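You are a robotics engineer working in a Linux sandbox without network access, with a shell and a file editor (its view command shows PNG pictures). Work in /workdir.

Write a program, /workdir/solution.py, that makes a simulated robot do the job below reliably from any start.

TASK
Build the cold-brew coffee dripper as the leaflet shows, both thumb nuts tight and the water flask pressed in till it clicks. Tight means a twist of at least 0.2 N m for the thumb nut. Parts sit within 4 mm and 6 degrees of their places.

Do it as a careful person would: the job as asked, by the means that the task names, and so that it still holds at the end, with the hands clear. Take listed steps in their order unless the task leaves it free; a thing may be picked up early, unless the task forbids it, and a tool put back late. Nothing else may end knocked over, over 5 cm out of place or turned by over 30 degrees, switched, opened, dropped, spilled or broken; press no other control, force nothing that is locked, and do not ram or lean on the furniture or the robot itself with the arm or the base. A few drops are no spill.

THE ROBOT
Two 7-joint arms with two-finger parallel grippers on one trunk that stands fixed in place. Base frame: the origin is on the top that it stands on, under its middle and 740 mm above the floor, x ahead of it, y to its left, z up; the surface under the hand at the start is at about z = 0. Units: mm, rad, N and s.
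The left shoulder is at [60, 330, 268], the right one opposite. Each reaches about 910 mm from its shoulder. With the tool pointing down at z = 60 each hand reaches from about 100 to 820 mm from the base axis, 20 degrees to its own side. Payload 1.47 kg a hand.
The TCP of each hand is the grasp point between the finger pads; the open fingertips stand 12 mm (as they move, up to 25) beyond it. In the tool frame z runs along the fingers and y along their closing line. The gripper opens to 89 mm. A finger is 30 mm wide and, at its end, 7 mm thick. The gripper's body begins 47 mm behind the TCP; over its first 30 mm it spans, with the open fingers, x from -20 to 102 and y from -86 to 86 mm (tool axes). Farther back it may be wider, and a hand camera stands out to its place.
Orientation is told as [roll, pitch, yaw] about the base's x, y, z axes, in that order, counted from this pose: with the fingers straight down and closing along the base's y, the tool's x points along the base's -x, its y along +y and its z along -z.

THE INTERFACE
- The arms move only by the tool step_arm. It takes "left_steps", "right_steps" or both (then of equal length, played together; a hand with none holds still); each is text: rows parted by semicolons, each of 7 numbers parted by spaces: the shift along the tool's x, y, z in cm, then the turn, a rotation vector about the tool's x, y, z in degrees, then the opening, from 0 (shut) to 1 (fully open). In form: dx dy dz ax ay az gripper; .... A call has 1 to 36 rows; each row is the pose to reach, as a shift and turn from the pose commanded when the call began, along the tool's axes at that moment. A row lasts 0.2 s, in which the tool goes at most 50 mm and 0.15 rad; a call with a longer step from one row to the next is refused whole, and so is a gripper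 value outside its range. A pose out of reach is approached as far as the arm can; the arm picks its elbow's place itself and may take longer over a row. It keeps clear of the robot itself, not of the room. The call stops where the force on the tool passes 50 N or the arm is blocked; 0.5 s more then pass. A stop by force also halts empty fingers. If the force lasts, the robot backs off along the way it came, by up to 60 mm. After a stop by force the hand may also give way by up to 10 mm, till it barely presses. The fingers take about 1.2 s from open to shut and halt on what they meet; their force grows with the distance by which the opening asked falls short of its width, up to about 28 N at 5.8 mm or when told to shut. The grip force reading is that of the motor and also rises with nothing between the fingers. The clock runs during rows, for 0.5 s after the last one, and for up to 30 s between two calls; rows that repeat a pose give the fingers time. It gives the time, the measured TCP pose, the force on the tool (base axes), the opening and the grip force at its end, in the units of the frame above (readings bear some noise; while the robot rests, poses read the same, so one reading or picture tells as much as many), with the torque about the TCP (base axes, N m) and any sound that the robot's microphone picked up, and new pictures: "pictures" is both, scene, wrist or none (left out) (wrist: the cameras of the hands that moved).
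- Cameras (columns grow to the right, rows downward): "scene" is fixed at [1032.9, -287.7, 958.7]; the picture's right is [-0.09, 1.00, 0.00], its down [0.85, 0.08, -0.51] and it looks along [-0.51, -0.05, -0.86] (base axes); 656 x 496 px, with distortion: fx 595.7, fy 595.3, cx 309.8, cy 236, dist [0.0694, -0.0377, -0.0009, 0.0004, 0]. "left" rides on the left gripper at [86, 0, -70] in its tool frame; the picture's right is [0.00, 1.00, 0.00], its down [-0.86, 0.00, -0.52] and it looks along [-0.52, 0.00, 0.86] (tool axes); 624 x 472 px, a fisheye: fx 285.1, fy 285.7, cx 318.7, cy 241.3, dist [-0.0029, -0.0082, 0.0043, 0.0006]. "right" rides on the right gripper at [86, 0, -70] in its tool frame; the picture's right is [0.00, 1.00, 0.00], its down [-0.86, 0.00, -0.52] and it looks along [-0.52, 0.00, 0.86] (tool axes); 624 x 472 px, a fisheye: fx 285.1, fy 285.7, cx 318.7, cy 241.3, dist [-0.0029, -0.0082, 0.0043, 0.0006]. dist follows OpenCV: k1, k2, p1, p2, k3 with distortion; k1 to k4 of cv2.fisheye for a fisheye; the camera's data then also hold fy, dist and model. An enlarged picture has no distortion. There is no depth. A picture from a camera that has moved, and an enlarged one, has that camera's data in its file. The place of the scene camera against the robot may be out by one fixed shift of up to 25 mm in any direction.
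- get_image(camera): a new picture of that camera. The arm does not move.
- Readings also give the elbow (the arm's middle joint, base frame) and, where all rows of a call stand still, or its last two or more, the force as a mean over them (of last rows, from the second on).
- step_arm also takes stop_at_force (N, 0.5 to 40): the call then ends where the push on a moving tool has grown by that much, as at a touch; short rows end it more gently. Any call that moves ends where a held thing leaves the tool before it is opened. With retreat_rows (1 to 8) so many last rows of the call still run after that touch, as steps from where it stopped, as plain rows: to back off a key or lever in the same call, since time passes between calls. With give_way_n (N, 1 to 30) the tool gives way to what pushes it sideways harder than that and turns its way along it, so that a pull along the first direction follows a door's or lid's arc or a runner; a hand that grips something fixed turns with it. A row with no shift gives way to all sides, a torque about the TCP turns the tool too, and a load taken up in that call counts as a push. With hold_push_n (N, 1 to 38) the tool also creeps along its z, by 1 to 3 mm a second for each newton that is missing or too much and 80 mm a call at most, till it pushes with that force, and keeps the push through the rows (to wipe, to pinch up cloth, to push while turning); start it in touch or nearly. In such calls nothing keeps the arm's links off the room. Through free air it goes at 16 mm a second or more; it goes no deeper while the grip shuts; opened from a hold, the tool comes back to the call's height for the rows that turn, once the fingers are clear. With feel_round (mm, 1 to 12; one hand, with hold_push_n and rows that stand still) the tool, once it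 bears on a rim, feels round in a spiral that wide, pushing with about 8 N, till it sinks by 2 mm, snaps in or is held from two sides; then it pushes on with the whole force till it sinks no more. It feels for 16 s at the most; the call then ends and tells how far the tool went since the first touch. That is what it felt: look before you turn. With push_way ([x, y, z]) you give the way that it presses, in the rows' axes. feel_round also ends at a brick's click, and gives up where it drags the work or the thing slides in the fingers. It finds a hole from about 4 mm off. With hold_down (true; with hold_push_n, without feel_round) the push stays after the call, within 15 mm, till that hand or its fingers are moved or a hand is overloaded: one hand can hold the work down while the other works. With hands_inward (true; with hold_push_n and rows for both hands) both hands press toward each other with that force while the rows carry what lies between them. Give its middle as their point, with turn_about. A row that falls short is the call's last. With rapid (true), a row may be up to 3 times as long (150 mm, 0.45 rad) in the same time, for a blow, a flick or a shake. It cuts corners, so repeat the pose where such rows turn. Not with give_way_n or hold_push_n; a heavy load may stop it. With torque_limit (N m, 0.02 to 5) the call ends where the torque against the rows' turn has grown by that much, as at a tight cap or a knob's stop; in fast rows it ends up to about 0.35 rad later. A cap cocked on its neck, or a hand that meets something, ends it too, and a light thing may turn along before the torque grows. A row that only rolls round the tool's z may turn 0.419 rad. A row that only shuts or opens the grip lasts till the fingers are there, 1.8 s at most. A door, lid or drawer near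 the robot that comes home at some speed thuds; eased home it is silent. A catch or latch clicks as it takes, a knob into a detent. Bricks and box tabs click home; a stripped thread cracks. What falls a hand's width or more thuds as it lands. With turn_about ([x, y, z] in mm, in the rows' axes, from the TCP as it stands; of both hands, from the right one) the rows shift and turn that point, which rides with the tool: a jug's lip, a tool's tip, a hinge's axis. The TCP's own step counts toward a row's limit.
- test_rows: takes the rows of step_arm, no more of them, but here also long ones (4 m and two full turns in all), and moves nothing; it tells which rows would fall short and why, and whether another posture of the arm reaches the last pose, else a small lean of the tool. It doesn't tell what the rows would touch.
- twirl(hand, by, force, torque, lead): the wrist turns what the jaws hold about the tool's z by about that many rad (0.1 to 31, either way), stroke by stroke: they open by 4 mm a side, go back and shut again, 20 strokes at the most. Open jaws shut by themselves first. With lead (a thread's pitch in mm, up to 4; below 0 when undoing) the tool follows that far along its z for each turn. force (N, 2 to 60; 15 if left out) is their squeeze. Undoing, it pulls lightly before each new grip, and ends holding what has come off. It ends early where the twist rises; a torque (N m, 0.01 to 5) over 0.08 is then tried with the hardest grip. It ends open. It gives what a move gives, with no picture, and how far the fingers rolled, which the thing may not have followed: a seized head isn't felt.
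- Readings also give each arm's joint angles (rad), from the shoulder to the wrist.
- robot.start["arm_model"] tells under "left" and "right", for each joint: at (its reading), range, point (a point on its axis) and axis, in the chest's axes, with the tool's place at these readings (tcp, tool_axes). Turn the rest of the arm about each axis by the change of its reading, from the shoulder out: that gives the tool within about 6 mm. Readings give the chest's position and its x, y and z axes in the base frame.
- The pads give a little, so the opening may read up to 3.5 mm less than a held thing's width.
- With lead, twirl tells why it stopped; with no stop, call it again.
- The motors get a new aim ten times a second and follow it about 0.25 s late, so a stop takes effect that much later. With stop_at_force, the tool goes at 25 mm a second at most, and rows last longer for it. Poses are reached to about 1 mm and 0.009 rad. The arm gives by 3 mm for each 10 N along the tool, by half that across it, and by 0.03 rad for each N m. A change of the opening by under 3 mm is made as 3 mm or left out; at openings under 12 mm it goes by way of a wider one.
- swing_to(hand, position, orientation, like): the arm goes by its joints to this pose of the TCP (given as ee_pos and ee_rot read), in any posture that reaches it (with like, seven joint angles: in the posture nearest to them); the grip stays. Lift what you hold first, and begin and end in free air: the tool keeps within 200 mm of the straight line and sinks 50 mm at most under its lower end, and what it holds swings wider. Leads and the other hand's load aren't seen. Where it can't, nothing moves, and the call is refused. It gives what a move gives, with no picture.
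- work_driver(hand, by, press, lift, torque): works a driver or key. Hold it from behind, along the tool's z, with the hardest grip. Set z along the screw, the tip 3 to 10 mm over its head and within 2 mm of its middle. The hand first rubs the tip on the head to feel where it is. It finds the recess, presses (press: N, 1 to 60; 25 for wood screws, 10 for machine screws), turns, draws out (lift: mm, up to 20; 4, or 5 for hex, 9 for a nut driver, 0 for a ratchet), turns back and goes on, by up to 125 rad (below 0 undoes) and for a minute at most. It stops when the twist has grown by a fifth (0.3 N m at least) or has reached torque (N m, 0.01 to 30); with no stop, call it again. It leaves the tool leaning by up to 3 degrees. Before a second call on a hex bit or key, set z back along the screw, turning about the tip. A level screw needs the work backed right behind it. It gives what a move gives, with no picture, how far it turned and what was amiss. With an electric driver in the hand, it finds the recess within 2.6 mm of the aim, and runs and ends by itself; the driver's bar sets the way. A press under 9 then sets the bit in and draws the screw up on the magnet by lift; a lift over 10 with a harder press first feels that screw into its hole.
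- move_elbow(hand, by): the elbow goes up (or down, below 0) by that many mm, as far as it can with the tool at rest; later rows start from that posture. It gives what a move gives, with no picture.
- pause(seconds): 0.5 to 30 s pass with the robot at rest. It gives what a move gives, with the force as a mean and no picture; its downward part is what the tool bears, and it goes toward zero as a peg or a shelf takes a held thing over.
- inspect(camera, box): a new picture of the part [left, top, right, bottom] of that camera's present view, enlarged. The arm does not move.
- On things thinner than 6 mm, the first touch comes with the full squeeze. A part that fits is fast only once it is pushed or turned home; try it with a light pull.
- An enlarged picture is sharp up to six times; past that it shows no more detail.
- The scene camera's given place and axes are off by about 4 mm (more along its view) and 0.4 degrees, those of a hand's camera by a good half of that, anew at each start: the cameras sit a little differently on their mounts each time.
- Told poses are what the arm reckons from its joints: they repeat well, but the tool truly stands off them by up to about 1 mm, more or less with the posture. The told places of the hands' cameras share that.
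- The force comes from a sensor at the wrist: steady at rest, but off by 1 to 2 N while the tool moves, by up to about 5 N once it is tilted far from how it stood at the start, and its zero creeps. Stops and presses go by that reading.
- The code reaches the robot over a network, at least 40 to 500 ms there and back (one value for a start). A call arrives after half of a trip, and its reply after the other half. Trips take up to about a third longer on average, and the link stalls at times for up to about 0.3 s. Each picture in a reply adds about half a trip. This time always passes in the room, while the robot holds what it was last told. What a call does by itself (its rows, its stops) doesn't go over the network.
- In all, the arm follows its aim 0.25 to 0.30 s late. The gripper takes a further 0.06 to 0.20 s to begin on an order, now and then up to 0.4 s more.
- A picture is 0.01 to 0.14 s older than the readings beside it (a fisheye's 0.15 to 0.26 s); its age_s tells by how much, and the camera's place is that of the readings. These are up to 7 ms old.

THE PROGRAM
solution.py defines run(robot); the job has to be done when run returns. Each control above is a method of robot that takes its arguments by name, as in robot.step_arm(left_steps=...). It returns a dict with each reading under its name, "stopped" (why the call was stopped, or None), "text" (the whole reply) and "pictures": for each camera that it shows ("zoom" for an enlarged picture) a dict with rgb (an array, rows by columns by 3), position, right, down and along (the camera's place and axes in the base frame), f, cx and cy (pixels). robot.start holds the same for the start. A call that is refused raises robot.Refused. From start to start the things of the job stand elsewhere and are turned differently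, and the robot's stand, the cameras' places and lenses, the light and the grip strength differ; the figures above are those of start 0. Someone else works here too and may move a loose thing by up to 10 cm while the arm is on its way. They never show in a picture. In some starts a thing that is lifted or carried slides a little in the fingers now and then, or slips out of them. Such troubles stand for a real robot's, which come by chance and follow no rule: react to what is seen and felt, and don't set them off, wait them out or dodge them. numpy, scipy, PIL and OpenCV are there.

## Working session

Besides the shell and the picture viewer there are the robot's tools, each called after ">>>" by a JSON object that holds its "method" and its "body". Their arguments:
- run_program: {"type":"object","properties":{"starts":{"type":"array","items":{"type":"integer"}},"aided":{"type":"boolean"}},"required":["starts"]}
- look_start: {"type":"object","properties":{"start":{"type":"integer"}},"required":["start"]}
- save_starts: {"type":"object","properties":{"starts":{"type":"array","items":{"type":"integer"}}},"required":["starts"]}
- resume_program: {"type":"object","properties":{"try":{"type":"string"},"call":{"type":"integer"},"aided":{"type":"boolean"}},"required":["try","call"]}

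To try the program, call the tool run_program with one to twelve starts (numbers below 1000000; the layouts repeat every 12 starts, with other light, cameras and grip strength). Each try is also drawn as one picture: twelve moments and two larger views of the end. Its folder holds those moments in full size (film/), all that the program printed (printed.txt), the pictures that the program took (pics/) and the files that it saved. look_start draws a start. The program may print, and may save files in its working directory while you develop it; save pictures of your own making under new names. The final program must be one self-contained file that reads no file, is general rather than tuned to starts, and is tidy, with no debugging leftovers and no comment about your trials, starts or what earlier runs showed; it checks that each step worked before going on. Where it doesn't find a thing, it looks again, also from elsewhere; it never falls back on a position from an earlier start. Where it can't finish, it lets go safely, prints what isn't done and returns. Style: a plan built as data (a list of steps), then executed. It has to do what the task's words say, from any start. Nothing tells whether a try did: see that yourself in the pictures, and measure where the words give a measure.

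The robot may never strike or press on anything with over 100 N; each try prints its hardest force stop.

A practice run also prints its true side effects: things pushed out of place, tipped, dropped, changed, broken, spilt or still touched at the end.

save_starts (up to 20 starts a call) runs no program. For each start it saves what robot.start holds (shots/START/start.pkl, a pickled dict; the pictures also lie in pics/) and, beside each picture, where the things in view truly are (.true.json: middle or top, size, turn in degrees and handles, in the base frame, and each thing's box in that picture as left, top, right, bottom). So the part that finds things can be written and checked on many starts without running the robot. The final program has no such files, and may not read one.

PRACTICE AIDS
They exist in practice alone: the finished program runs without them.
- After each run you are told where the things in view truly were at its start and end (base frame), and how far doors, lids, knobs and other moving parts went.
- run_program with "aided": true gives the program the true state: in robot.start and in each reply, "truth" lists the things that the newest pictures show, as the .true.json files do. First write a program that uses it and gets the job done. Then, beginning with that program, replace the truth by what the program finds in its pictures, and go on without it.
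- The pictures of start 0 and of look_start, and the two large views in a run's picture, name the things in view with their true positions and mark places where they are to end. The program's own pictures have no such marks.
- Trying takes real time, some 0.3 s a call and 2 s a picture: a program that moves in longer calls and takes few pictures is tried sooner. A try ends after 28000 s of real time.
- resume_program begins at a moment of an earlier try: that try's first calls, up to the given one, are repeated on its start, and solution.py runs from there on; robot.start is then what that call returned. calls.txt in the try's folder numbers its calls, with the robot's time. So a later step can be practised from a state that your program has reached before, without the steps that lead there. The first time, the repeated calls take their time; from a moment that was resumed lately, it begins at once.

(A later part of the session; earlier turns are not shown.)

```bash
cd /workdir; cat src/00* src/10* src/20*
```

```text
"""Builds the cold-brew coffee dripper of the leaflet."""

import collections
import contextlib
import copy
import functools
import itertools
from dataclasses import dataclass

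import cv2
import numpy as np
from scipy import ndimage
from scipy.sparse import csgraph
from scipy.spatial.transform import Rotation

# ---------------------------------------------------------------- geometry

X, Y, Z = np.eye(3)


def unit(v):
    v = np.asarray(v, float)
    return v / (np.linalg.norm(v, axis=-1, keepdims=True) + 1e-12)


def spin(axis, angle):
    """Rotation matrices about a coordinate axis (0, 1, 2), for any shape of angles in rad."""
    angle = np.asarray(angle, float)
    i, j = (axis + 1) % 3, (axis + 2) % 3
    m = np.zeros(angle.shape + (3, 3))
    m[..., axis, axis] = 1
    m[..., i, i] = m[..., j, j] = np.cos(angle)
    m[..., j, i] = np.sin(angle)
    m[..., i, j] = -np.sin(angle)
    return m


def turn(vector):
    return Rotation.from_rotvec(vector).as_matrix()


def turn_vector(matrix):
    return Rotation.from_matrix(matrix).as_rotvec()


def turn_onto(a, b):
    """The smallest rotation that takes direction a to direction b."""
    axis = np.cross(a, b)
    if np.linalg.norm(axis) < 1e-9:
        axis = np.cross(a, X if abs(a[0]) < 0.9 else Y)
    return turn(unit(axis) * angle_between(a, b))


def angle_between(a, b):
    return np.arccos(np.clip(np.sum(unit(a) * unit(b), -1), -1, 1))


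def wrap(angle):
    return (angle + np.pi) % (2 * np.pi) - np.pi


def heading(angle, rise=0.0):
    return np.array([np.cos(angle) * np.cos(rise), np.sin(angle) * np.cos(rise), np.sin(rise)])


def frame(position=(0, 0, 0), axes=None):
    pose = np.eye(4)
    pose[:3, 3] = position
    if axes is not None:
        pose[:3, :3] = axes
    return pose


def inverse(pose):
    return frame(-pose[:3, 3] @ pose[:3, :3], pose[:3, :3].T)


def shifted(pose, by):
    return frame(pose[:3, 3] + by, pose[:3, :3])


def to_world(pose, points):
    return np.asarray(points, float) @ pose[:3, :3].T + pose[:3, 3]


def carried(poses, points):
    """The same points, carried along by each of several poses."""
    poses = np.asarray(poses)
    return points @ poses[..., :3, :3].swapaxes(-1, -2) + poses[..., None, :3, 3]


def to_local(pose, points):
    return (np.asarray(points, float) - pose[:3, 3]) @ pose[:3, :3]


def blend(a, b, share):
    rotation = turn(share * turn_vector(b[:3, :3] @ a[:3, :3].T))
    return frame(a[:3, 3] + share * (b[:3, 3] - a[:3, 3]), rotation @ a[:3, :3])


def apart(a, b):
    """Distance (mm) and angle (rad) between two poses."""
    return np.linalg.norm(a[:3, 3] - b[:3, 3]), np.linalg.norm(turn_vector(a[:3, :3].T @ b[:3, :3]))


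# ---------------------------------------------------------------- solids


class Region:
    """Signed distance to a plane region that is given as an outline followed by its holes."""

    def __init__(self, loops):
        self.low = loops[0].min(0) - 6
        extent = loops[0].max(0) + 6 - self.low
        self.cell = max(0.1, np.sqrt(extent.prod()) / 600)
        mask = np.zeros(np.ceil(extent / self.cell).astype(int)[::-1] + 1, np.uint8)
        for k, loop in enumerate(loops):
            corners = np.round((loop - self.low) / self.cell * 16).astype(np.int32)
            cv2.fillPoly(mask, [corners], int(k == 0), shift=4)
        outside = cv2.distanceTransform(1 - mask, cv2.DIST_L2, cv2.DIST_MASK_PRECISE)
        inside = cv2.distanceTransform(mask, cv2.DIST_L2, cv2.DIST_MASK_PRECISE)
        self.field = (outside - np.maximum(inside - 1, 0)) * self.cell

    def __call__(self, u, v):
        u, v = (u - self.low[0]) / self.cell, (v - self.low[1]) / self.cell
        cu, cv = np.clip(u, 0, self.field.shape[1] - 1), np.clip(v, 0, self.field.shape[0] - 1)
        near = self.field[(cv + 0.5).astype(int), (cu + 0.5).astype(int)]
        beyond = np.hypot(u - cu, v - cv) * self.cell
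        return np.where(beyond > 0, np.hypot(near - 6, beyond + 6), near)


def spaced(low, high, spacing):
    return np.linspace(low, high, int(np.ceil(np.max(np.abs(high - low)) / spacing)) + 1)


def along_lines(starts, ends, spacing):
    """Evenly spaced points, with their tangents, on straight segments."""
    lengths = np.linalg.norm(ends - starts, axis=1)
    marks = np.concatenate([[0], np.cumsum(lengths)])
    at = np.arange(spacing / 2, marks[-1], spacing)
    index = np.searchsorted(marks, at, side="right") - 1
    tangents = unit(ends - starts)[index]
    return starts[index] + tangents * (at - marks[index])[:, None], tangents


class Slab:
    """A plane region drawn out along z."""

    def __init__(self, loops, bottom, top):
        self.loops, self.bottom, self.top = [np.array(loop, float) for loop in loops], bottom, top
        self.region = Region(self.loops)
        self.box = np.array([[*self.loops[0].min(0), bottom], [*self.loops[0].max(0), top]])

    def distance(self, p):
        flat = self.region(p[..., 0], p[..., 1])
        rise = np.maximum(self.bottom - p[..., 2], p[..., 2] - self.top)
        return np.minimum(np.maximum(flat, rise), 0) + np.hypot(np.maximum(flat, 0), np.maximum(rise, 0))

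    def edges(self, eye, spacing):
        starts, ends = [], []
        for loop in self.loops:
            low, high = (np.insert(loop, 2, z, axis=1) for z in (self.bottom, self.top))
            side = np.roll(low, -1, 0) - low
            sharp = angle_between(side, np.roll(side, 1, 0)) > 0.7
            starts += [low, high, low[sharp]]
            ends += [np.roll(low, -1, 0), np.roll(high, -1, 0), high[sharp]]
        return along_lines(np.vstack(starts), np.vstack(ends), spacing)

    def skin(self, spacing):
        flat = np.vstack([along_lines(loop, np.roll(loop, -1, 0), spacing)[0] for loop in self.loops])
        return np.vstack([np.insert(flat, 2, z, axis=1) for z in spaced(self.bottom, self.top, spacing)])


class Lathe:
    """A profile of (radius, z) corners turned about z."""

    def __init__(self, profile, centre=(0, 0), plain=()):
        self.profile, self.centre = np.array(profile, float), np.array([*centre, 0.0])
        self.rims = np.array([p for k, p in enumerate(self.profile) if p[0] > 0 and k not in plain])
        mirrored = self.profile.copy()
        mirrored[mirrored[:, 0] == 0, 0] = -30
        self.region = Region([mirrored])
        radius, z = self.profile[:, 0].max(), self.profile[:, 1]
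        self.box = self.centre + [[-radius, -radius, z.min()], [radius, radius, z.max()]]

    def distance(self, p):
        return self.region(np.hypot(p[..., 0] - self.centre[0], p[..., 1] - self.centre[1]), p[..., 2])

    def edges(self, eye, spacing):
        points, tangents = [], []
        for radius, z in self.rims:
            a = np.linspace(0, 2 * np.pi, max(8, int(2 * np.pi * radius / spacing)), endpoint=False)
            points.append(np.stack([radius * np.cos(a), radius * np.sin(a), np.full_like(a, z)], 1))
            tangents.append(np.stack([-np.sin(a), np.cos(a), 0 * a], 1))
        eye = eye - self.centre
        for (r0, z0), (r1, z1) in zip(self.profile, self.profile[1:]):
            if z1 - z0 < 0.6 * spacing:
                continue
            cosine = (r0 + (eye[2] - z0) * (r1 - r0) / (z1 - z0)) / (np.hypot(eye[0], eye[1]) + 1e-9)
            if abs(cosine) < 1:
                rays = np.array([heading(np.arctan2(eye[1], eye[0]) + s * np.arccos(cosine)) for s in (1, -1)])
                outline = along_lines(rays * r0 + Z * z0, rays * r1 + Z * z1, spacing)
                points.append(outline[0])
                tangents.append(outline[1])
        return np.vstack(points) + self.centre, np.vstack(tangents)

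    def skin(self, spacing):
        rows = np.vstack([self.rims, along_lines(self.profile[:-1], self.profile[1:], spacing)[0]])
        points = [r * heading(a) + z * Z for r, z in rows for a in spaced(0, 2 * np.pi, spacing / max(r, 1))[1:]]
        return np.array(points) + self.centre


class Taper:
    """A block between two level rectangles, each given as (z, least x, most x, least y, most y)."""

    def __init__(self, one, other):
        self.low, self.high = np.array(sorted([one, other]), float)
        both = np.array([self.low, self.high])
        self.box = np.array([both[:, [1, 3, 0]].min(0), both[:, [2, 4, 0]].max(0)])
        self.slant = 1 / np.hypot(1, (self.high - self.low)[1:] / (self.high - self.low)[0])

    def distance(self, p):
        share = np.clip((p[..., 2] - self.low[0]) / (self.high[0] - self.low[0]), 0, 1)[..., None]
        sides = (p[..., [0, 0, 1, 1]] - self.low[1:] - share * (self.high - self.low)[1:]) * self.slant
        gaps = np.stack([np.maximum(-sides[..., 0], sides[..., 1]), np.maximum(-sides[..., 2], sides[..., 3]),
                         np.maximum(self.low[0] - p[..., 2], p[..., 2] - self.high[0])])
        return np.minimum(gaps.max(0), 0) + np.linalg.norm(np.maximum(gaps, 0), axis=0)

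    def edges(self, eye, spacing):
        low, high = (np.array([[r[1], r[3], r[0]], [r[2], r[3], r[0]], [r[2], r[4], r[0]], [r[1], r[4], r[0]]])
                     for r in (self.low, self.high))
        return along_lines(np.vstack([low, high, low]),
                           np.vstack([np.roll(low, 1, 0), np.roll(high, 1, 0), high]), spacing)

    def skin(self, spacing):
        levels, points = spaced(self.low, self.high, spacing), []
        for k, (z, x0, x1, y0, y1) in enumerate(levels):
            points += [(x, y, z) for x in spaced(x0, x1, spacing) for y in spaced(y0, y1, spacing)
                       if k in (0, len(levels) - 1) or x in (x0, x1) or y in (y0, y1)]
        return np.array(points)


class Balls:
    """A cluster of balls."""

    def __init__(self, middles, radii):
        self.middles, self.radii = middles, radii
        self.box = np.array([(middles - radii[:, None]).min(0), (middles + radii[:, None]).max(0)])

    def distance(self, p):
        return np.min(np.linalg.norm(p[..., None, :] - self.middles, axis=-1) - self.radii, -1)


class Ground:
    """All that lies under z = 0."""

    box = np.array([[-2e3, -2e3, -1e3], [2e3, 2e3, 0]])

    def distance(self, p):
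        return p[..., 2]


class Shape:
    """A union of solids."""

    def __init__(self, *solids):
        self.solids = solids
        self.box = np.array([np.min([s.box[0] for s in solids], 0), np.max([s.box[1] for s in solids], 0)])
        self.middle = self.box.mean(0)
        self.corners = np.array(list(itertools.product(*self.box.T)))
        self.reach = np.linalg.norm(self.box[1] - self.middle)

    def distance(self, points):
        return np.min([s.distance(points) for s in self.solids], 0)

    @functools.cache
    def skin(self, spacing):
        return np.vstack([s.skin(spacing) for s in self.solids])

    def centroid(self):
        return self.skin(self.reach / 20).mean(0)

    def edges(self, eye, spacing):
        """Creases and outlines seen from eye, as points and tangents."""
        points, tangents = (np.vstack(a) for a in zip(*[s.edges(eye, spacing) for s in self.solids]))
        seen = ~self.hides(points, eye)
        return points[seen], tangents[seen]

    def hides(self, points, eye, margin=-0.3):
        """Which of the points this shape covers from eye."""
        rays = unit(eye - points)
        with np.errstate(divide="ignore", invalid="ignore"):
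            cuts = (self.box[:, None] + np.array([-1, 1])[:, None, None] * max(margin, 0) - points) / rays
        at = np.maximum(np.nanmax(cuts.min(0), 1), 0.5)
        end = np.minimum(np.nanmin(cuts.max(0), 1), np.linalg.norm(eye - points, axis=1))
        covered = np.zeros(len(points), bool)
        live = np.flatnonzero(at < end)
        for step in range(60):
            if not len(live):
                break
            gap = self.distance(points[live] + rays[live] * at[live, None]) - margin
            covered[live[gap < 0]] = True
            at[live] += np.maximum(gap, 0.6 + 0.12 * step)
            live = live[(gap >= 0) & (at[live] < end[live])]
        return covered


def circle(radius, x=0.0, start=0.0, end=360.0, y=0.0):
    a = np.radians(np.linspace(start, end, max(4, int(abs(end - start) / 5)), endpoint=end - start < 360))
    return np.stack([x + radius * np.cos(a), y + radius * np.sin(a)], 1)


def rectangle(length, width, x=0.0, y=0.0, corner=0.0):
    signs = [(1, 1), (-1, 1), (-1, -1), (1, -1)]
    middles = [(x + s * (length / 2 - corner), y + t * (width / 2 - corner)) for s, t in signs]
    if not corner:
        return np.array(middles)
    return np.vstack([circle(corner, mx, 90 * k, 90 * k + 90, my) for k, (mx, my) in enumerate(middles)])


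def shelf_outline(length, width, corner, boss):
    bar = rectangle(length, width, corner=corner)
    meet = np.degrees(np.arcsin(width / 2 / boss))
    quarter = len(bar) // 4
    return np.vstack([bar[:quarter], circle(boss, 0, meet, 180 - meet), bar[quarter:3 * quarter],
                      circle(boss, 0, 180 + meet, 360 - meet), bar[3 * quarter:]])


# ---------------------------------------------------------------- the kit (mm; z is up in the finished dripper)


@dataclass(eq=False)
class Kind:
    name: str
    shape: Shape
    colour: str = ""
    folds: int = 0          # equal turns about z; 0 for a round part
    grip: tuple = ()        # lowest z, highest z and width of the stretch that the pads take
    leans: tuple = (0, -15, 15, -30, 30, -45, 45, -60, 60, -75, -90, 90, -135, 135)    # degrees from the tool to -z
    play: tuple = ((0.4, 0.4, 0.3), (0.003, 0.003, 0.004))     # how far (mm, rad) it may stand off its place
    stands: bool = True     # whether it stays upright on a flat top
    clarity: float = 1.0    # how well its edges show; less for glass


def turned(profile, plain=()):
    return Shape(Lathe(profile, plain=plain))


def block(length, width, x, y, bottom, top):
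    return Slab([rectangle(length, width, x, y)], bottom, top)


def ring(inner, outer, bottom, top, centre=(0, 0)):
    return Lathe([(inner, bottom), (outer, bottom), (outer, top), (inner, top)], centre)


SPAN = 75.1
BOARD_TOP = 11.0
SOCKETS = [rectangle(16.8, 16.8, x) for x in (SPAN, -SPAN)]

PLINTH = Kind("plinth", Shape(Slab([rectangle(210, 110, corner=12.5), *SOCKETS], 2, 34), ring(30.15, 34, 34, 38.1)),
              "walnut", 2, play=(1e-3, 1e-5))
POST = Kind("post", Shape(block(16, 16, 0, 0, 0, 122), block(12, 12, 0, 0, 122, 222),
                          Lathe([(0, 222), (3.7, 222), (3.7, 245), (2.7, 246), (0, 246)], plain=(1, 2))),
            "beech", 4, (62, 121, 16), (-45, -55, -65, -90, 75, 90), (0.3, (0.006, 0.006, 0.02)), False)
WIDE_SHELF = Kind("wide shelf", Shape(Slab([shelf_outline(190, 34, 8.5, 37), circle(23.3),
                                            rectangle(13, 13, SPAN), rectangle(13, 13, -SPAN)], 0.3, 10)),
                  "walnut", 2, (0, 10, 74), (0,))
NARROW_SHELF = Kind("narrow shelf", Shape(Slab([shelf_outline(190, 34, 8.5, 27), circle(13.4),
                                                circle(4.5, SPAN), circle(4.5, -SPAN)], 0.3, 10)),
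                    "walnut", 2, (0, 10, 54), (0,))
CARAFE = Kind("carafe", turned([(0, 0), (27, 0), (29, 2), (29, 51), (22, 69), (24, 77), (24, 79), (22, 79),
                                (20, 69), (27, 51), (27, 4), (0, 4)], plain=(1, 3, 4, 5, 7, 8, 9, 10)),
              "green", 0, (3, 51, 58), clarity=0.75)
GLASS = Kind("grounds glass", turned([(0, 0), (21.3, 0), (22.5, 1.4), (22.5, 22), (27.5, 22), (27.5, 70), (25, 70),
                                      (25, 45.1), (0, 45.1)], plain=(1,)),
             "coffee", 0, (22, 70, 55), clarity=0.85)
SIEVE = Kind("sieve", turned([(0, 0), (22.9, 0), (22.9, 2.7), (22.1, 3.1), (3, 3.1), (3, 24), (8, 24), (8, 39),
                              (7, 40), (0, 40)], plain=(2,)),
             "steel", 0, (24, 39, 16))
NUT = Kind("thumb nut", turned([(4.25, 0), (9, 0), (9, 4), (13.6, 4), (13.6, 16), (4.25, 16)]),
           "brass", 0, (4, 16, 27), (0, -20, 20, -40, 40, -62, 62, -90, 90, -118, 118, 180))
VALVE = Kind("valve", turned([(0, 0), (1.4, 0), (3, 9), (12.7, 9), (12.7, 28), (20.75, 28), (20.75, 46), (16.3, 46),
                              (15.4, 45), (15.4, 32), (0, 32)], plain=(2, 9)),
             "brass", 0, (28, 46, 41.5), stands=False)
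FLASK = Kind("flask", turned([(0, 0), (14.2, 0), (15, 0.8), (15, 16.7), (29, 27.8), (29, 85), (26.5, 85), (26.5, 30),
                              (0, 30)], plain=(1, 7)),
             "blue", 0, (28, 85, 58), clarity=0.82)
LID = Kind("lid", turned([(0, 0), (25.8, 0), (25.8, 7), (29, 7), (29, 12), (28, 13), (7.9, 13), (10, 28), (8, 30),
                          (0, 30)], plain=(1, 2, 5)),
           "walnut", 0, (15, 29, 20))

TALL_HOLDER, LOW_HOLDER = (300, -110), (300, -25)
TABLE = Kind("table", Shape(Ground()))
BOARD = Kind("parts board", Shape(block(740, 340, 0, 0, 0, BOARD_TOP)), "grey", 2)
FIXTURES = Kind("rails and holders",
                Shape(block(10, 115, -100, -92.5, BOARD_TOP, 19), block(10, 115, 60, -92.5, BOARD_TOP, 21),
                      block(180, 10, -255, 95, BOARD_TOP, 19), block(180, 10, -255, -15, BOARD_TOP, 19),
                      ring(13.4, 19, BOARD_TOP, 39, TALL_HOLDER), ring(15.8, 22, BOARD_TOP, 23, LOW_HOLDER)),
                "", 1)
LEAFLET = Kind("leaflet", Shape(Taper((0, -210, 210, -99, -93), (267, -210, 210, 37, 43)),
                                Taper((0, -210, 210, -97, 97), (6, -210, 210, -97, 97))), "paper", 1)
SHEETS = {BOARD: ((-370, -170, BOARD_TOP), (740, 0, 0), (0, 340, 0)),     # a corner and the sides of the big face
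          LEAFLET: ((-210, -99, 0), (420, 0, 0), (0, 136, 267))}
MAST = Kind("mast", Shape(Lathe([(0, 0), (52, 0), (52, 55), (42, 75), (30, 100), (0, 100)]),
                          block(190, 56, -12, 0, 100, 130), Taper((130, -22, 20, -18, 18), (900, -140, 20, -18, 18))))
STAND = Kind("arm base", turned([(0, 0), (63, 0), (63, 12), (46, 12), (46, 320), (0, 320)]))

FENCE = Kind("room that the cameras don't search",
             Shape(Slab([rectangle(3000, 3000), rectangle(1600, 1580, 400)], 0, 900)))
HAZE = Kind("room that unseen things may take",
            Shape(Slab([rectangle(2400, 2400), circle(250, 60, y=330), circle(250, 60, y=-330)], 0, 290)))
CROWD = Kind("room that unseen parts may take", Shape(block(1000, 620, 0, 0, 0, 90)))


@dataclass(eq=False)
class Body:
    kind: Kind
    pose: np.ndarray
    home: np.ndarray = None     # its pose on the plinth, once it is part of the dripper

    @property
    def shape(self):
        return self.kind.shape

    @property
    def middle(self):
        return to_world(self.pose, self.shape.middle)

    @property
    def tilt(self):
        return angle_between(self.pose[:3, 2], Z)


def gaps(points, bodies, limit=28.0):
    """Distances from points to the nearest of the bodies; limit where that is farther."""
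    flat = points.reshape(-1, 3)
    least = np.full(len(flat), float(limit))
    low, high = flat.min(0), flat.max(0)
    for body in bodies:
        corners = to_world(body.pose, body.shape.corners)
        start, end = corners.min(0) - limit, corners.max(0) + limit
        if np.all(start < high) and np.all(end > low):
            near = np.flatnonzero(np.all((flat > start) & (flat < end), 1))
            least[near] = np.minimum(least[near], body.shape.distance(to_local(body.pose, flat[near])))
    return least.reshape(points.shape[:-1])
```

```bash
cd /workdir; cat src/40*
```

```text
# ---------------------------------------------------------------- the arms and hands as models

SIDES = ("right", "left")
OTHER = {"right": "left", "left": "right"}
PARKED = {"right": (130, -600, 400), "left": (310, 410, 450)}
SHOULDER = {"left": np.array([60.0, 330, 268]), "right": np.array([60.0, -330, 268])}
JOINT_SIGN = {"left": np.array([-1.0, 1, -1, 1, -1, 1, -1]), "right": np.ones(7)}
JOINT_LOW = np.array([-3.054, -2.024, -3.054, -0.052, -3.054, -1.658, -3.054])
JOINT_HIGH = np.array([3.054, 2.059, 3.054, 3.159, 3.054, 3.106, 3.054])
JOINT_LEVERS = np.array([500.0, 500, 300, 400, 200, 250, 110])     # mm that the hand goes for each rad
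RAISE = np.array([0, -1.0, 0, 0, 0, -0.4, 0])                       # turns of the joints that raise the hand
GAZE = np.radians(18)                                               # lean of the tool from a line of sight
UPPER_ARM, FOREARM, WRIST = np.array([52.5, 0, 293]), np.array([-77.5, 0, 342.5]), np.array([-76, 0, 246.9])
POINTING_DOWN = np.diag([-1.0, 1, -1])
FULL_GAP = 88.9
PAD_LENGTH, PAD_HALF_WIDTH = 42.0, 15.0


def links(side, joints):
    """Axes of the seven links, and the places of the elbow, the wrist and the TCP."""
    joints = np.asarray(joints) * JOINT_SIGN[side]
    axes = [spin(2, joints[..., 0])]
    for k in range(1, 7):
        axes.append(axes[-1] @ spin(2 - k % 2, joints[..., k]))
    elbow = SHOULDER[side] + axes[2] @ UPPER_ARM
    wrist = elbow + axes[3] @ FOREARM
    return axes, elbow, wrist, wrist + axes[5] @ WRIST


def tool_pose(side, joints):
    axes, _, _, tcp = links(side, joints)
    pose = np.zeros(tcp.shape[:-1] + (4, 4))
    pose[..., :3, :3], pose[..., :3, 3], pose[..., 3, 3] = axes[6] * [-1, -1, 1], tcp, 1
    return pose


def joint_room(joints):
    return np.minimum(joints - JOINT_LOW, JOINT_HIGH - joints)


def postures(side, pose):
    """Joint angles that reach a tool pose, in closed form for each angle of the last joint."""
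    q7 = np.linspace(-2.9, 2.9, 84)
    wrist_axes = pose[:3, :3] @ spin(2, -q7 - np.pi)
    line = pose[:3, 3] - wrist_axes @ WRIST - SHOULDER[side]
    reach = np.linalg.norm(line, axis=1)
    upper, fore = np.linalg.norm(UPPER_ARM), np.linalg.norm(FOREARM)
    found = []
    with np.errstate(invalid="ignore"):
        q4 = (np.arccos((reach ** 2 - upper ** 2 - fore ** 2) / (2 * upper * fore))
              + angle_between(UPPER_ARM, FOREARM))
        in_forearm = unit(spin(1, -q4) @ UPPER_ARM + FOREARM)
        in_wrist = np.einsum("nji,nj->ni", wrist_axes, unit(line))
        for bend in (1, -1):
            q6 = wrap(bend * np.arccos(in_forearm[:, 2] / np.hypot(in_wrist[:, 0], in_wrist[:, 2]))
                      - np.arctan2(in_wrist[:, 0], in_wrist[:, 2]))
            unbent = np.einsum("nij,nj->ni", spin(1, q6), in_wrist)
            q5 = wrap(np.arctan2(0, in_forearm[:, 0]) - np.arctan2(unbent[:, 1], unbent[:, 0]))
            m = wrist_axes @ spin(1, -q6) @ spin(2, -q5) @ spin(1, -q4)
            for s in (1, -1):
                found.append(np.stack([np.arctan2(s * m[:, 1, 2], s * m[:, 0, 2]), s * np.arccos(m[:, 2, 2]),
                                       np.arctan2(s * m[:, 2, 1], -s * m[:, 2, 0]), q4, q5, q6, q7], 1))
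    found = np.concatenate(found) * JOINT_SIGN[side]
    return found[np.all(joint_room(found) > 0.1, 1)]


def strain(side, joints):
    """How awkward a posture is: elbow low, wrist behind the mast, links twisted or straight, joints near their ends."""
    _, elbow, wrist, _ = links(side, joints)
    behind = np.clip(1 - wrist[..., 0] / 100, 0, 1) * (np.abs(wrist[..., 1]) < SHOULDER["left"][1])
    return ((np.maximum(0, 520 - elbow[..., 2]) / 110) ** 2 + 4 * behind + 0.25 * joints[..., 2] ** 2
            + 0.25 * joints[..., 4] ** 2 + 8 * np.sum(np.maximum(0, 0.45 - joint_room(joints)) ** 2, -1)
            + 8 * np.maximum(0, 0.85 - joints[..., 3]) ** 2 + 5 * np.maximum(0, 0.4 - np.abs(joints[..., 5])) ** 2)


def follow(side, joints, poses):
    """The joint angles with which an arm follows tool poses, or None where it can't."""
    path = []
    for pose in poses:
        before = joints
        for _ in range(8):
            axes, elbow, wrist, tcp = links(side, joints)
            miss = np.concatenate([(pose[:3, 3] - tcp) / 300, turn_vector(pose[:3, :3] @ (axes[6] * [-1, -1, 1]).T)])
            if np.linalg.norm(miss) < 1e-3:
                break
            hinges = np.array([axes[k][:, 2 - k % 2] for k in range(7)]) * JOINT_SIGN[side][:, None]
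            levers = tcp - np.array([SHOULDER[side]] * 3 + [elbow, wrist, wrist, tcp])
            jacobian = np.hstack([np.cross(hinges, levers) / 300, hinges])
            joints = joints + jacobian @ np.linalg.solve(jacobian.T @ jacobian + 1e-4 * np.eye(6), miss)
        else:
            return None
        if joint_room(joints).min() < 0.05 or np.abs(joints - before).max() > 0.5:
            return None
        path.append(joints)


def straight(start, end, spacing=15.0):
    """Tool poses along the straight way from start to end, without the first."""
    distance, angle = apart(start, end)
    count = max(1, int(np.ceil(max(distance / spacing, angle / 0.12))))
    return [blend(start, end, (k + 1) / count) for k in range(count)]


def arm_balls(side, joints):
    """Middles of balls that fill an arm, from the shoulder to the flange; their radii are BALL_RADII."""
    axes, elbow, wrist, tcp = links(side, joints)
    shoulder = SHOULDER[side]
    balls = [shoulder + axes[1] @ [0, y * JOINT_SIGN[side][0], z] for y, z in ((80, 0), (80, 55), (80, 110), (20, 130))]
    balls += [shoulder + axes[2] @ np.array(p, float) for p in ((0, 0, 190), (25, 0, 245), (52, 0, 293))]
    balls += [elbow + axes[3] @ np.array([-77.5 * min(1, z / 80), 0, z]) for z in np.linspace(45, 342.5, 7)]
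    balls += [(wrist + tcp) / 2 - axes[6][..., 2] * 115] + [tcp - axes[6][..., 2] * z for z in (245, 205, 170)]
    return np.stack(balls, -2)


BALL_RADII = np.array([47.0] * 4 + [45] * 3 + [44] * 7 + [42] * 4)
BALL_BULGES = np.array([10.0] * 4 + [30, 55, 60] + [60, 55, 35, 30, 40, 50, 50] + [15, 8, 5, 8])
FOREARM_BALLS, WRIST_BALLS = 7, 12
HAND_BALLS = np.array([[0, 22, -115], [0, -22, -115], [0, 50, -60], [0, -50, -60], [0, 0, -20], [92, 0, -82],
                       [-40, 0, -98]], float)
HAND_BALL_RADII = np.array([36.0, 36, 28, 28, 30, 26, 24])


def fingertip(gap):
    """How far the fingertips stand beyond the TCP; they swing on links of 55 mm."""
    return np.sqrt(55 ** 2 - ((gap - 18) / 2) ** 2) - 30


class Hand:
    """The gripper at one opening, in the tool frame."""

    def __init__(self, gap):
        half, tip = gap / 2, fingertip(gap)
        knee_y = np.interp(gap, [0, 27, 58, 89], [52, 64, 74, 86])
        knee_z = np.interp(gap, [0, 27, 58, 89], [-38, -45, -53, -62])
        root = tip - PAD_LENGTH

        def pair(*pieces):
            return [Taper(*[(z, -x, x, *sorted((s * y0, s * y1))) for z, x, y0, y1 in piece])
                    for piece in pieces for s in (1, -1)]

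        fingers = pair([(tip, 15, half, half + 7), (tip - 11, 15, half, half + 7)],
                       [(tip - 11, 15.5, half, half + 13), (root, 15.5, half, half + 13)])
        linkage = pair([(root, 14, half + 3, half + 16), (-72, 14, 14, 26)],
                       [(root + 3, 9, half + 8, half + 18), (knee_z, 9, knee_y - 24, knee_y)],
                       [(knee_z, 7, knee_y - 24, knee_y + 2), (-88, 7, 40, max(52, knee_y - 18))])
        housing = Taper((-46, -23, 23, -52, 52), (-150, -38, 38, -46, 46))
        extras = [Taper((-78, -58, -25, -18, 18), (-117, -58, -25, -18, 18)),
                  Taper((-62, 75, 104, -18, 18), (-100, 80, 112, -18, 18)),
                  Taper((-85, 72, 90, -8, 8), (-125, 30, 48, -8, 8))]
        self.shape = Shape(*fingers, *linkage, housing)
        self.fine = Shape(*fingers).skin(5.2)
        self.coarse = Shape(*linkage, housing, *extras).skin(13)
        self.points = np.vstack([self.fine, self.coarse])
        self.radii = np.concatenate([np.zeros(len(self.fine)), np.full(len(self.coarse), 4.0)])


@functools.cache
def hand_at(gap):
    return Hand(gap)


def hand(gap):
    return hand_at(round(min(max(gap, 0), FULL_GAP)))
```

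```bash
cd /workdir; cat src/50*
```

```text
# ---------------------------------------------------------------- planning of motions

ROOMY = 20.0        # clearance (mm) at which a hand may swing
SNUG = 1.5          # least clearance of a hand on a straight way
PAD_SPOTS = [(0, 0), (6, 0), (-6, 0), (11.5, 0), (-11.5, 0), (0, 6), (0, 13), (0, 21)]     # aside, and from the tip
ROBOT = [Body(MAST, frame()), *(Body(STAND, frame(SHOULDER[side] * [1, 1, 0])) for side in SIDES)]


def hand_gaps(poses, gap, bodies, stride=1):
    """Clearance of the hand at each tool pose; a stride makes it rough and quick."""
    model = hand(gap)
    return np.min(gaps(carried(poses, model.points[::stride]), bodies) - model.radii[::stride], -1)


def load_gaps(poses, kind, grip, bodies):
    """Clearance of a held part at each tool pose."""
    return gaps(carried(np.asarray(poses) @ grip, kind.shape.skin(9)), bodies).min(-1)


def ball_gaps(middles, radii, others, other_radii):
    squares = (np.sum(middles ** 2, -1)[..., :, None] + np.sum(others ** 2, -1)[..., None, :]
               - 2 * middles @ others.swapaxes(-1, -2))
    return np.min(np.sqrt(np.abs(squares)) - radii[:, None] - other_radii, (-1, -2))


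def whole_arm(side, joints):
    """Middles and radii of balls that fill an arm with its hand."""
    balls = np.concatenate([arm_balls(side, joints), carried(tool_pose(side, joints), HAND_BALLS)], -2)
    return balls, np.concatenate([BALL_RADII, HAND_BALL_RADII])


@dataclass
class Visit:
    """How a hand comes to a part at rest and leaves it: empty along its own axis, laden upwards."""
    side: str
    pose: np.ndarray            # the tool at the part
    grip: np.ndarray            # the part in the tool frame
    opening: float
    backs: np.ndarray           # the tool along the empty way
    lifts: np.ndarray           # the tool along the laden way
    back_joints: np.ndarray
    lift_joints: np.ndarray
    cost: float


@dataclass(eq=False)
class Seat:
    """Where a part is to rest, and how far above that it enters what guides it."""
    pose: np.ndarray
    entry: float = 0.0
    cost: float = 0.0


@functools.cache
def grips(kind):
    """Ways to hold a part, as (cost, whether the tool is on its axis, the tool in its frame), the best first."""
    low, high, width = kind.grip
    heights, step = np.arange(low + 0.25, high, 0.5), (high - low) ** 1.3 / 22
    found = []
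    for lean in np.radians(kind.leans):
        axes, options = spin(1, lean) @ POINTING_DOWN, []
        for (aside, depth), height in itertools.product(PAD_SPOTS, np.arange(low - 6, high + 6, step)):
            tool = frame(Z * height - axes @ [aside, 0, fingertip(width) - depth], axes)
            x, _, z = to_local(tool, heights[:, None] * Z).T - np.array([[0], [0], [fingertip(width)]])
            pressed = (np.abs(x) < PAD_HALF_WIDTH - 2.5) & (z < -0.5) & (z > 2 - PAD_LENGTH)
            length, axial = pressed.sum() * 0.5, lean == aside == 0
            if length >= 3 + (high - low) / 6 and (axial or kind.folds != 2):
                options.append((1.8 * max(0, 1 - length / min(27, high - low - 2)) + 0.04 * abs(x[pressed].mean())
                                + 0.03 * max(0, 5 + z[pressed].mean()) + 0.004 * (high - heights[pressed].mean())
                                - 0.003 * z[pressed].mean() + 0.5 * np.arcsin(np.sin(lean)) ** 2 + 0.6 * (lean > 0),
                                axial, tool))
        kept = []
        for option in sorted(options, key=lambda option: option[0]):
            tool = option[2] if kind.folds != 2 else frame(axes=spin(2, 0.5)) @ option[2]
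            if (all(np.linalg.norm(option[2] - other[2]) > 0.9 * step for other in kept)
                    and kind.shape.distance(to_world(tool, hand(width).coarse)).min() > 7):
                kept.append(option)
        found += kept
    return sorted(found, key=lambda grip: grip[0])


def turns_about_axis(kind, free):
    """Turns of a hand about a part's axis; free says whether the pads may take another spot of the part."""
    if kind.folds == 2 and free:
        angles = np.radians([side + skew for side in (0, 180) for skew in (0, -20, 20, -30, 30, -38, 38)])
    else:
        angles = np.linspace(0, 2 * np.pi, kind.folds or 24, endpoint=False)
    return np.array([frame(axes=spin(2, angle)) for angle in angles])


class Planner:
    """Finds ways for the arms among the bodies of the room."""

    def __init__(self, bodies, arms):
        self.bodies, self.arms = bodies, arms
        self.random = np.random.default_rng(0)
        self.remembered = {}
        self.barred = []                        # (side, tool pose) that is not to be tried again
        self.shunned = [Body(FENCE, frame())]   # room in which something may stand

    def one(self, kind):
        return next(body for body in self.bodies if body.kind is kind)

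    def things(self, *ignored):
        held = [arm.held for arm in self.arms.values()]
        return [body for body in self.bodies + ROBOT if body not in ignored and body not in held]

    def obstacles(self, *ignored):
        return self.things(*ignored) + self.shunned

    @contextlib.contextmanager
    def shunning(self, kind, pose):
        self.shunned.append(Body(kind, pose))
        try:
            yield
        finally:
            self.shunned.pop()

    @contextlib.contextmanager
    def venturing(self, side, pose):
        """Bars a tool pose if what is tried for it fails."""
        self.barred.append((side, pose))
        yield
        self.barred[:] = [entry for entry in self.barred if entry[1] is not pose]

    def arm_gaps(self, side, joints, parked=True):
        """Clearance of an arm's links from the room, from the other arm (parked or as it is) and from itself."""
        balls, radii = whole_arm(side, joints)
        idle = self.arms[OTHER[side]]
        things = [body for body in self.obstacles() if body not in ROBOT]
        count = len(BALL_RADII)
        return np.min([
            np.min(gaps(balls[..., :count, :], things, 135) - BALL_RADII - BALL_BULGES, -1),
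            np.min(gaps(balls[..., FOREARM_BALLS:count, :], ROBOT, 75) - BALL_RADII[FOREARM_BALLS:], -1) - 8,
            ball_gaps(balls, radii, *whole_arm(idle.side, idle.rest if parked else idle.joints)) - 45,
            ball_gaps(balls[..., WRIST_BALLS:, :], radii[WRIST_BALLS:],
                      balls[..., :FOREARM_BALLS, :], radii[:FOREARM_BALLS]) - 8,
            ball_gaps(balls[..., count:, :], radii[count:],
                      balls[..., FOREARM_BALLS:WRIST_BALLS, :], radii[FOREARM_BALLS:WRIST_BALLS])], 0)

    def efforts(self, side, pose):
        """The postures that reach a pose, and what each costs."""
        options = postures(side, pose)
        costs = 0.4 * strain(side, options) + np.abs(options - self.arms[side].joints) @ JOINT_LEVERS / 3500
        return options[costs < 4.5], costs[costs < 4.5]

    def least_efforts(self, side, poses):
        """About the least that reaching each pose costs."""
        least = []
        for pose, key in zip(poses, np.round(poses * [9, 9, 9, 0.04]).astype(int)):
            key = side, key.tobytes(), self.arms[side].joints.tobytes()
            if key not in self.remembered:
                self.remembered[key] = self.efforts(side, pose)[1].min(initial=99) if pose[2, 2] < 0.3 else 99
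            least.append(self.remembered[key])
        return np.array(least)

    def good_postures(self, side, pose, count=3):
        """A few unlike postures that reach a pose with the links clear, as (cost, joints)."""
        options, costs = self.efforts(side, pose)
        if not len(options) or any(side == other and np.all(np.array(apart(pose, barred)) < (25, 0.2))
                                   for other, barred in self.barred):
            return []
        room = self.arm_gaps(side, options)
        costs = np.where(room > 0, costs + 0.02 * np.maximum(0, 25 - room), np.inf)
        chosen = []
        while len(chosen) < count and np.isfinite(costs.min()):
            best = np.argmin(costs)
            chosen.append((costs[best], options[best]))
            costs[np.abs(options - options[best]).max(1) < 0.5] = np.inf
        return chosen

    def visit(self, side, body, seat, tool, budget):
        """The visit of a hand, at tool in the part's frame, to a part in its seat; None if there is none in budget."""
        kind, pose, grip = body.kind, seat.pose @ tool, inverse(tool)
        width, others = kind.grip[2], self.obstacles(body)
        shut = hand_gaps(pose, width, others)
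        if shut < SNUG:
            return None
        openings = np.minimum(width + np.array([26, 16, 9, 5]), FULL_GAP)
        room = np.array([hand_gaps(pose, opening, others) for opening in openings])
        costs = tightness(np.minimum(room, shut)) + [0, 0.1, 0.4, 1.2]
        opening, cost = openings[np.argmin(costs)], costs.min() + seat.cost
        options = self.good_postures(side, pose) if cost < budget else []
        if not options or cost + options[0][0] > budget:
            return None

        backs = np.array([shifted(pose, -pose[:3, 2] * way) for way in np.arange(10, 181, 10)])
        room = hand_gaps(backs, opening, others)
        own = hand_gaps(backs, opening, [Body(kind, seat.pose)])
        backs = way_out(backs, np.minimum(room, own + 1), np.minimum(room, own), 5)
        if backs is None:
            return None
        for slant in (0, 1):
            rises = np.arange(10, seat.entry + 141, 10)
            lifts = np.array([shifted(pose, Z * rise - slant * max(0, rise - seat.entry - 20) * pose[:3, 2])
                              for rise in rises])
            room, load = hand_gaps(lifts, width, others), load_gaps(lifts, kind, grip, others)
            guided = rises < seat.entry + 8
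            lifts = way_out(lifts, np.where(guided, room, np.minimum(room, load + 2)), np.minimum(room, load),
                            int(seat.entry + 45) // 10)
            if lifts is None:
                continue
            for effort, joints in options:
                ways = [follow(side, joints, [*way[2::3], way[-1]]) for way in (backs, lifts)]
                if cost + effort < budget and all(way is not None and self.arm_gaps(side, way).min() > 0
                                                  and joint_room(way).min() > 0.12 for way in ways):
                    return Visit(side, pose, grip, opening, backs, lifts, ways[0][-1], ways[1][-1],
                                 cost + effort + 0.3 * slant)
        return None

    def prospects(self, side, body, seats, tools, budget):
        """The pairs of a seat and a pose of the tool on a part that may be within budget, as (least cost, pair)."""
        pairs = list(itertools.product(seats, tools))
        poses = (np.array([seat.pose for seat in seats])[:, None] @ tools).reshape(-1, 4, 4)
        least = self.least_efforts(side, poses) + np.repeat([seat.cost for seat in seats], len(tools))
        cheap = np.flatnonzero(least < budget)
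        if len(cheap):
            least[cheap] += tightness(hand_gaps(poses[cheap], body.kind.grip[2], self.obstacles(body), 7))
        return [(least[k], pairs[k]) for k in np.argsort(least) if least[k] < budget]

    def best_visit(self, side, body, prospects, budget):
        best = None
        for least, (seat, tool) in prospects:
            visit = self.visit(side, body, seat, tool, budget) if least < budget else None
            if visit:
                best, budget = visit, visit.cost - 0.15
        return best

    def placing(self, side, body, seats, grip, budget=9.0):
        """The best way to set a part down that is held with this grip."""
        tools = turns_about_axis(body.kind, False) @ inverse(grip)
        return self.best_visit(side, body, self.prospects(side, body, seats, tools, budget), budget)

    def transfers(self, body, seats, axial, entry, budget):
        """Better and better ways to take a part up, out of a guide as deep as entry, to set it in one of the seats."""
        for (cost, on_axis, tool), side in itertools.product(grips(body.kind), SIDES):
            tools, spent = turns_about_axis(body.kind, True) @ tool, cost + self.arms[side].reluctance
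            for choice in tools[:, None] if body.kind.folds == 2 else [tools]:
                if (axial and not on_axis) or spent > budget - 0.4:
                    continue
                picks = self.prospects(side, body, [Seat(body.pose, entry)], choice, budget - spent)
                places = picks and self.prospects(side, body, seats, turns_about_axis(body.kind, False) @ choice[0],
                                                  budget - spent - picks[0][0])
                place = places and self.best_visit(side, body, places, budget - spent - picks[0][0])
                pick = place and self.best_visit(side, body, picks, budget - spent - place.cost)
                if pick:
                    budget = spent + pick.cost + place.cost - 0.2
                    yield pick

    def transfer(self, body, seats, axial=False, entry=0.0):
        self.remembered = {}
        return [None, *self.transfers(body, seats, axial, entry, 8)][-1] if seats else None

    def leads_on(self, body, seat, goals, axial):
        """Whether a part could be taken from a seat to one of the goals."""
        pose, body.pose = body.pose, seat.pose
        try:
            return any(self.transfers(body, goals, axial, 0, 7))
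        finally:
            body.pose = pose

    def resting_places(self, body, lying):
        """Seats on free spots of the board: for a part that stands as it will in the dripper, or for one that lies."""
        grid = itertools.product(range(-300, 301, 20), range(-110, 111, 20), [BOARD_TOP])
        spots = to_world(self.one(BOARD).pose, list(grid))
        standing = [other for other in self.obstacles(body) if other.kind not in (BOARD, TABLE)]
        room = np.min([gaps(spots + Z * z, standing, 110) for z in (5, 60, 130)], 0)
        merits = room - np.abs(np.linalg.norm(spots - SHOULDER["right"] * [1, 1, 0], axis=1) - 450) / 8
        seats = []
        for _ in range(3):
            spot = spots[np.argmax(merits)]
            merits[np.linalg.norm(spots - spot, axis=1) < 120] = -np.inf
            for yaw in np.arange(0, 2 * np.pi, np.pi / 2 if lying or body.kind.folds else 7):
                axes = spin(2, yaw) @ spin(1, np.pi / 2 * lying)
                lowest = ((body.shape.corners - body.shape.middle) @ axes[2]).min()
                seats.append(Seat(frame(spot - axes @ body.shape.middle + (2 * lying - lowest) * Z, axes)))
        return seats

    def swing_gaps(self, arm, joints):
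        """Clearance of an arm, its hand and its load in each posture."""
        poses, others = tool_pose(arm.side, joints), self.obstacles()
        model = hand(arm.gap)
        room = gaps(carried(poses, model.points[::3]), others).min(-1) - 4
        if arm.held:
            room = np.minimum(room, load_gaps(poses, arm.held.kind, arm.grip, others))
        return np.minimum(room, self.arm_gaps(arm.side, joints, False) + ROOMY - 2)

    def retreat(self, arm, gap):
        """The tool poses along the roomiest straight way on which a hand gets room to swing, and to open to a gap."""
        others, back, ways = self.obstacles(), -arm.pose[:3, 2], []
        for direction in (Z, unit(Z + back), back):
            poses = np.array([shifted(arm.pose, direction * way) for way in np.arange(0, 201, 10)])
            room = np.minimum(hand_gaps(poses, arm.gap, others), np.maximum(hand_gaps(poses, gap, others), 0))
            if arm.held:
                room = np.minimum(room, load_gaps(poses, arm.held.kind, arm.grip, others))
            room = np.minimum(room, ROOMY)
            while len(poses) > 1 and follow(arm.side, arm.joints, poses) is None:
                poses, room = poses[:-2], room[:-2]
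            count = np.argmax(room) + 1
            ways.append((10 * room.max() + 5 * np.minimum(room[:count], 0).sum() + np.sum(room[:count] - ROOMY) / 20,
                         poses[1:count]))
        return max(ways, key=lambda way: way[0])[1]

    def overhang(self, arm, joints):
        """How far beyond the edge of the board a hand holds its load in each posture."""
        if not arm.held:
            return np.zeros(len(joints))
        middles = carried(tool_pose(arm.side, joints) @ arm.grip, arm.held.shape.middle[None])[:, 0]
        return np.max(np.abs(to_local(self.one(BOARD).pose, middles)[:, :2]) - BOARD.shape.box[1, :2], 1)

    def can_swing(self, arm, start, end, margin, overhang):
        """Whether the way is clear by a margin, but for its very ends, when all joints turn evenly along it."""
        path = np.linspace(start, end, int(np.abs(end - start) @ JOINT_LEVERS / (margin + 5)) + 3)
        if self.overhang(arm, path).max() > overhang:
            return False
        room = self.swing_gaps(arm, path)
        eased = margin / 7 * np.arange(len(path)) - 3
        return np.all(room > np.minimum(np.minimum(room[0] + eased, room[-1] + eased[::-1]), margin))

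    def waypoints(self, arm, goal):
        """Batches of postures through which a way to a goal may lead, the likeliest first."""
        for spread in (0, 0.05, 0.25, 0.25, 0.5, 0.5, 0.8, 0.8):
            shares = np.tile([0, 1, 0.5], 12 if spread else 3)[:, None] * np.ones(7)
            if spread:
                shares[::2] = self.random.integers(2, size=shares[::2].shape)
            raised = np.repeat(np.resize([0.18, 0.4, 0.7], len(shares) // 3), 3)[:, None] * RAISE
            yield arm.joints + shares * (goal - arm.joints) + raised + self.random.normal(0, spread, shares.shape)
            if not spread:
                yield np.reshape([*escapes(arm.side, arm.joints), *escapes(arm.side, goal)], (-1, 7))

    def route(self, arm, goal, direct, margin, leeway=10.0):
        """Postures through which the arm can swing to the goal, or None; a load stays over the board if it can."""
        nodes = [arm.joints, goal]
        overhang = self.overhang(arm, nodes).max(initial=-25) + leeway
        blocked, free = set() if direct else {(0, 1)}, set()
        for extra in self.waypoints(arm, goal):
            extra = extra[(joint_room(extra).min(1) > 0.2) & (strain(arm.side, extra) < 9)]
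            if len(extra):
                nodes += list(extra[(self.swing_gaps(arm, extra) > margin + 3) & (self.overhang(arm, extra) < overhang)])
            lengths = np.abs(np.array(nodes)[:, None] - nodes) @ JOINT_LEVERS + 150
            for _ in range(40):
                for pair in blocked:
                    lengths[pair] = np.inf
                before = csgraph.dijkstra(lengths, indices=0, return_predecessors=True)[1]
                if before[1] < 0:
                    break
                path = [1]
                while path[0]:
                    path.insert(0, before[path[0]])
                for a, b in zip(path, path[1:]):
                    if (a, b) not in free and not self.can_swing(arm, nodes[a], nodes[b], margin, overhang):
                        blocked.add((a, b))
                        break
                    free.add((a, b))
                else:
                    return [nodes[k] for k in path[1:]]
        arm.held and LOG.say("OVERHANG", leeway, arm.held.kind.name)  #DEV
        return self.route(arm, goal, direct, margin, np.inf) if arm.held and leeway < np.inf else None

    def vantage(self, arm, point, distance, rise, bearing, ignored=()):
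        """The posture from which the hand's camera sees a point as nearly as it can from the wished direction."""
        options = []
        for farther, steeper, aside, roll in itertools.product((0, 50, 110), (0, 0.25, -0.25),
                                                               np.radians(range(-180, 180, 30)), (0, -0.8, 0.8)):
            toward = heading(bearing + aside, min(rise + steeper, 1.5))
            options.append((farther / 110 + 2.5 * angle_between(toward, heading(bearing, rise)) + 0.5 * abs(roll),
                            point + (distance + farther) * toward,
                            spin(2, bearing + aside + np.pi) @ spin(1, min(rise + steeper, 1.5) - np.pi / 2)
                            @ spin(2, roll) @ spin(1, GAZE) @ POINTING_DOWN))
        best, budget = None, np.inf
        for cost, eye, axes in sorted(options, key=lambda option: option[0]):
            if cost > budget:
                break
            pose = frame(eye - axes @ arm.mount[:3, 3], axes)
            if (hand_gaps(pose, arm.gap, self.obstacles()) < ROOMY + 3
                    or gaps(np.linspace(eye, point, 40)[:-3], self.things(*ignored)).min() < 0):
                continue
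            for effort, joints in self.good_postures(arm.side, pose, 1):
                if cost + effort < budget:
                    best, budget = joints, cost + effort
        return best


def escapes(side, joints):
    """Postures on straight ways up and back from a posture."""
    pose = tool_pose(side, joints)
    for direction in (Z, -pose[:3, 2], unit(Z - pose[:3, 2])):
        path = [joints]
        for way in range(50, 301, 50):
            path = follow(side, path[-1], [shifted(pose, way * direction)])
            if path is None:
                break
            yield path[-1]


def legs(arm, start, end, bend):
    """Postures on an even turn of the joints, so close that the tool goes nearly straight from each to the next.

    With a load, it also turns nearly evenly; bend is the share of the usual tolerance that is allowed.
    """
    path = np.linspace(start, end, 9)
    poses = tool_pose(arm.side, path)
    distance, angle = np.max([apart(pose, blend(poses[0], poses[-1], k / 8)) for k, pose in enumerate(poses)], 0)
    sink = poses[[0, -1], 2, 3].min() - poses[:, 2, 3].min()
    if max(distance / 170, sink / 35, angle / 0.05 if arm.held else 0) < bend:
        return [end]
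    return legs(arm, start, path[4], bend) + legs(arm, path[4], end, bend)


def tightness(room):
    return np.where(room < SNUG, np.inf, 0.02 * np.maximum(0, 15 - room) + 0.25 * np.maximum(0, 4.5 - room))


def way_out(poses, passing, ending, least):
    """The first poses of a straight way: at least so many, none too tight, and up to one that has room to swing."""
    blocked = np.flatnonzero(passing < SNUG)
    ending = np.minimum(ending, ROOMY)[:blocked[0] if len(blocked) else None]
    if len(ending) <= least or ending[least:].max() < 9:
        return None
    return poses[:least + np.argmax(ending[least:]) + 1]
```

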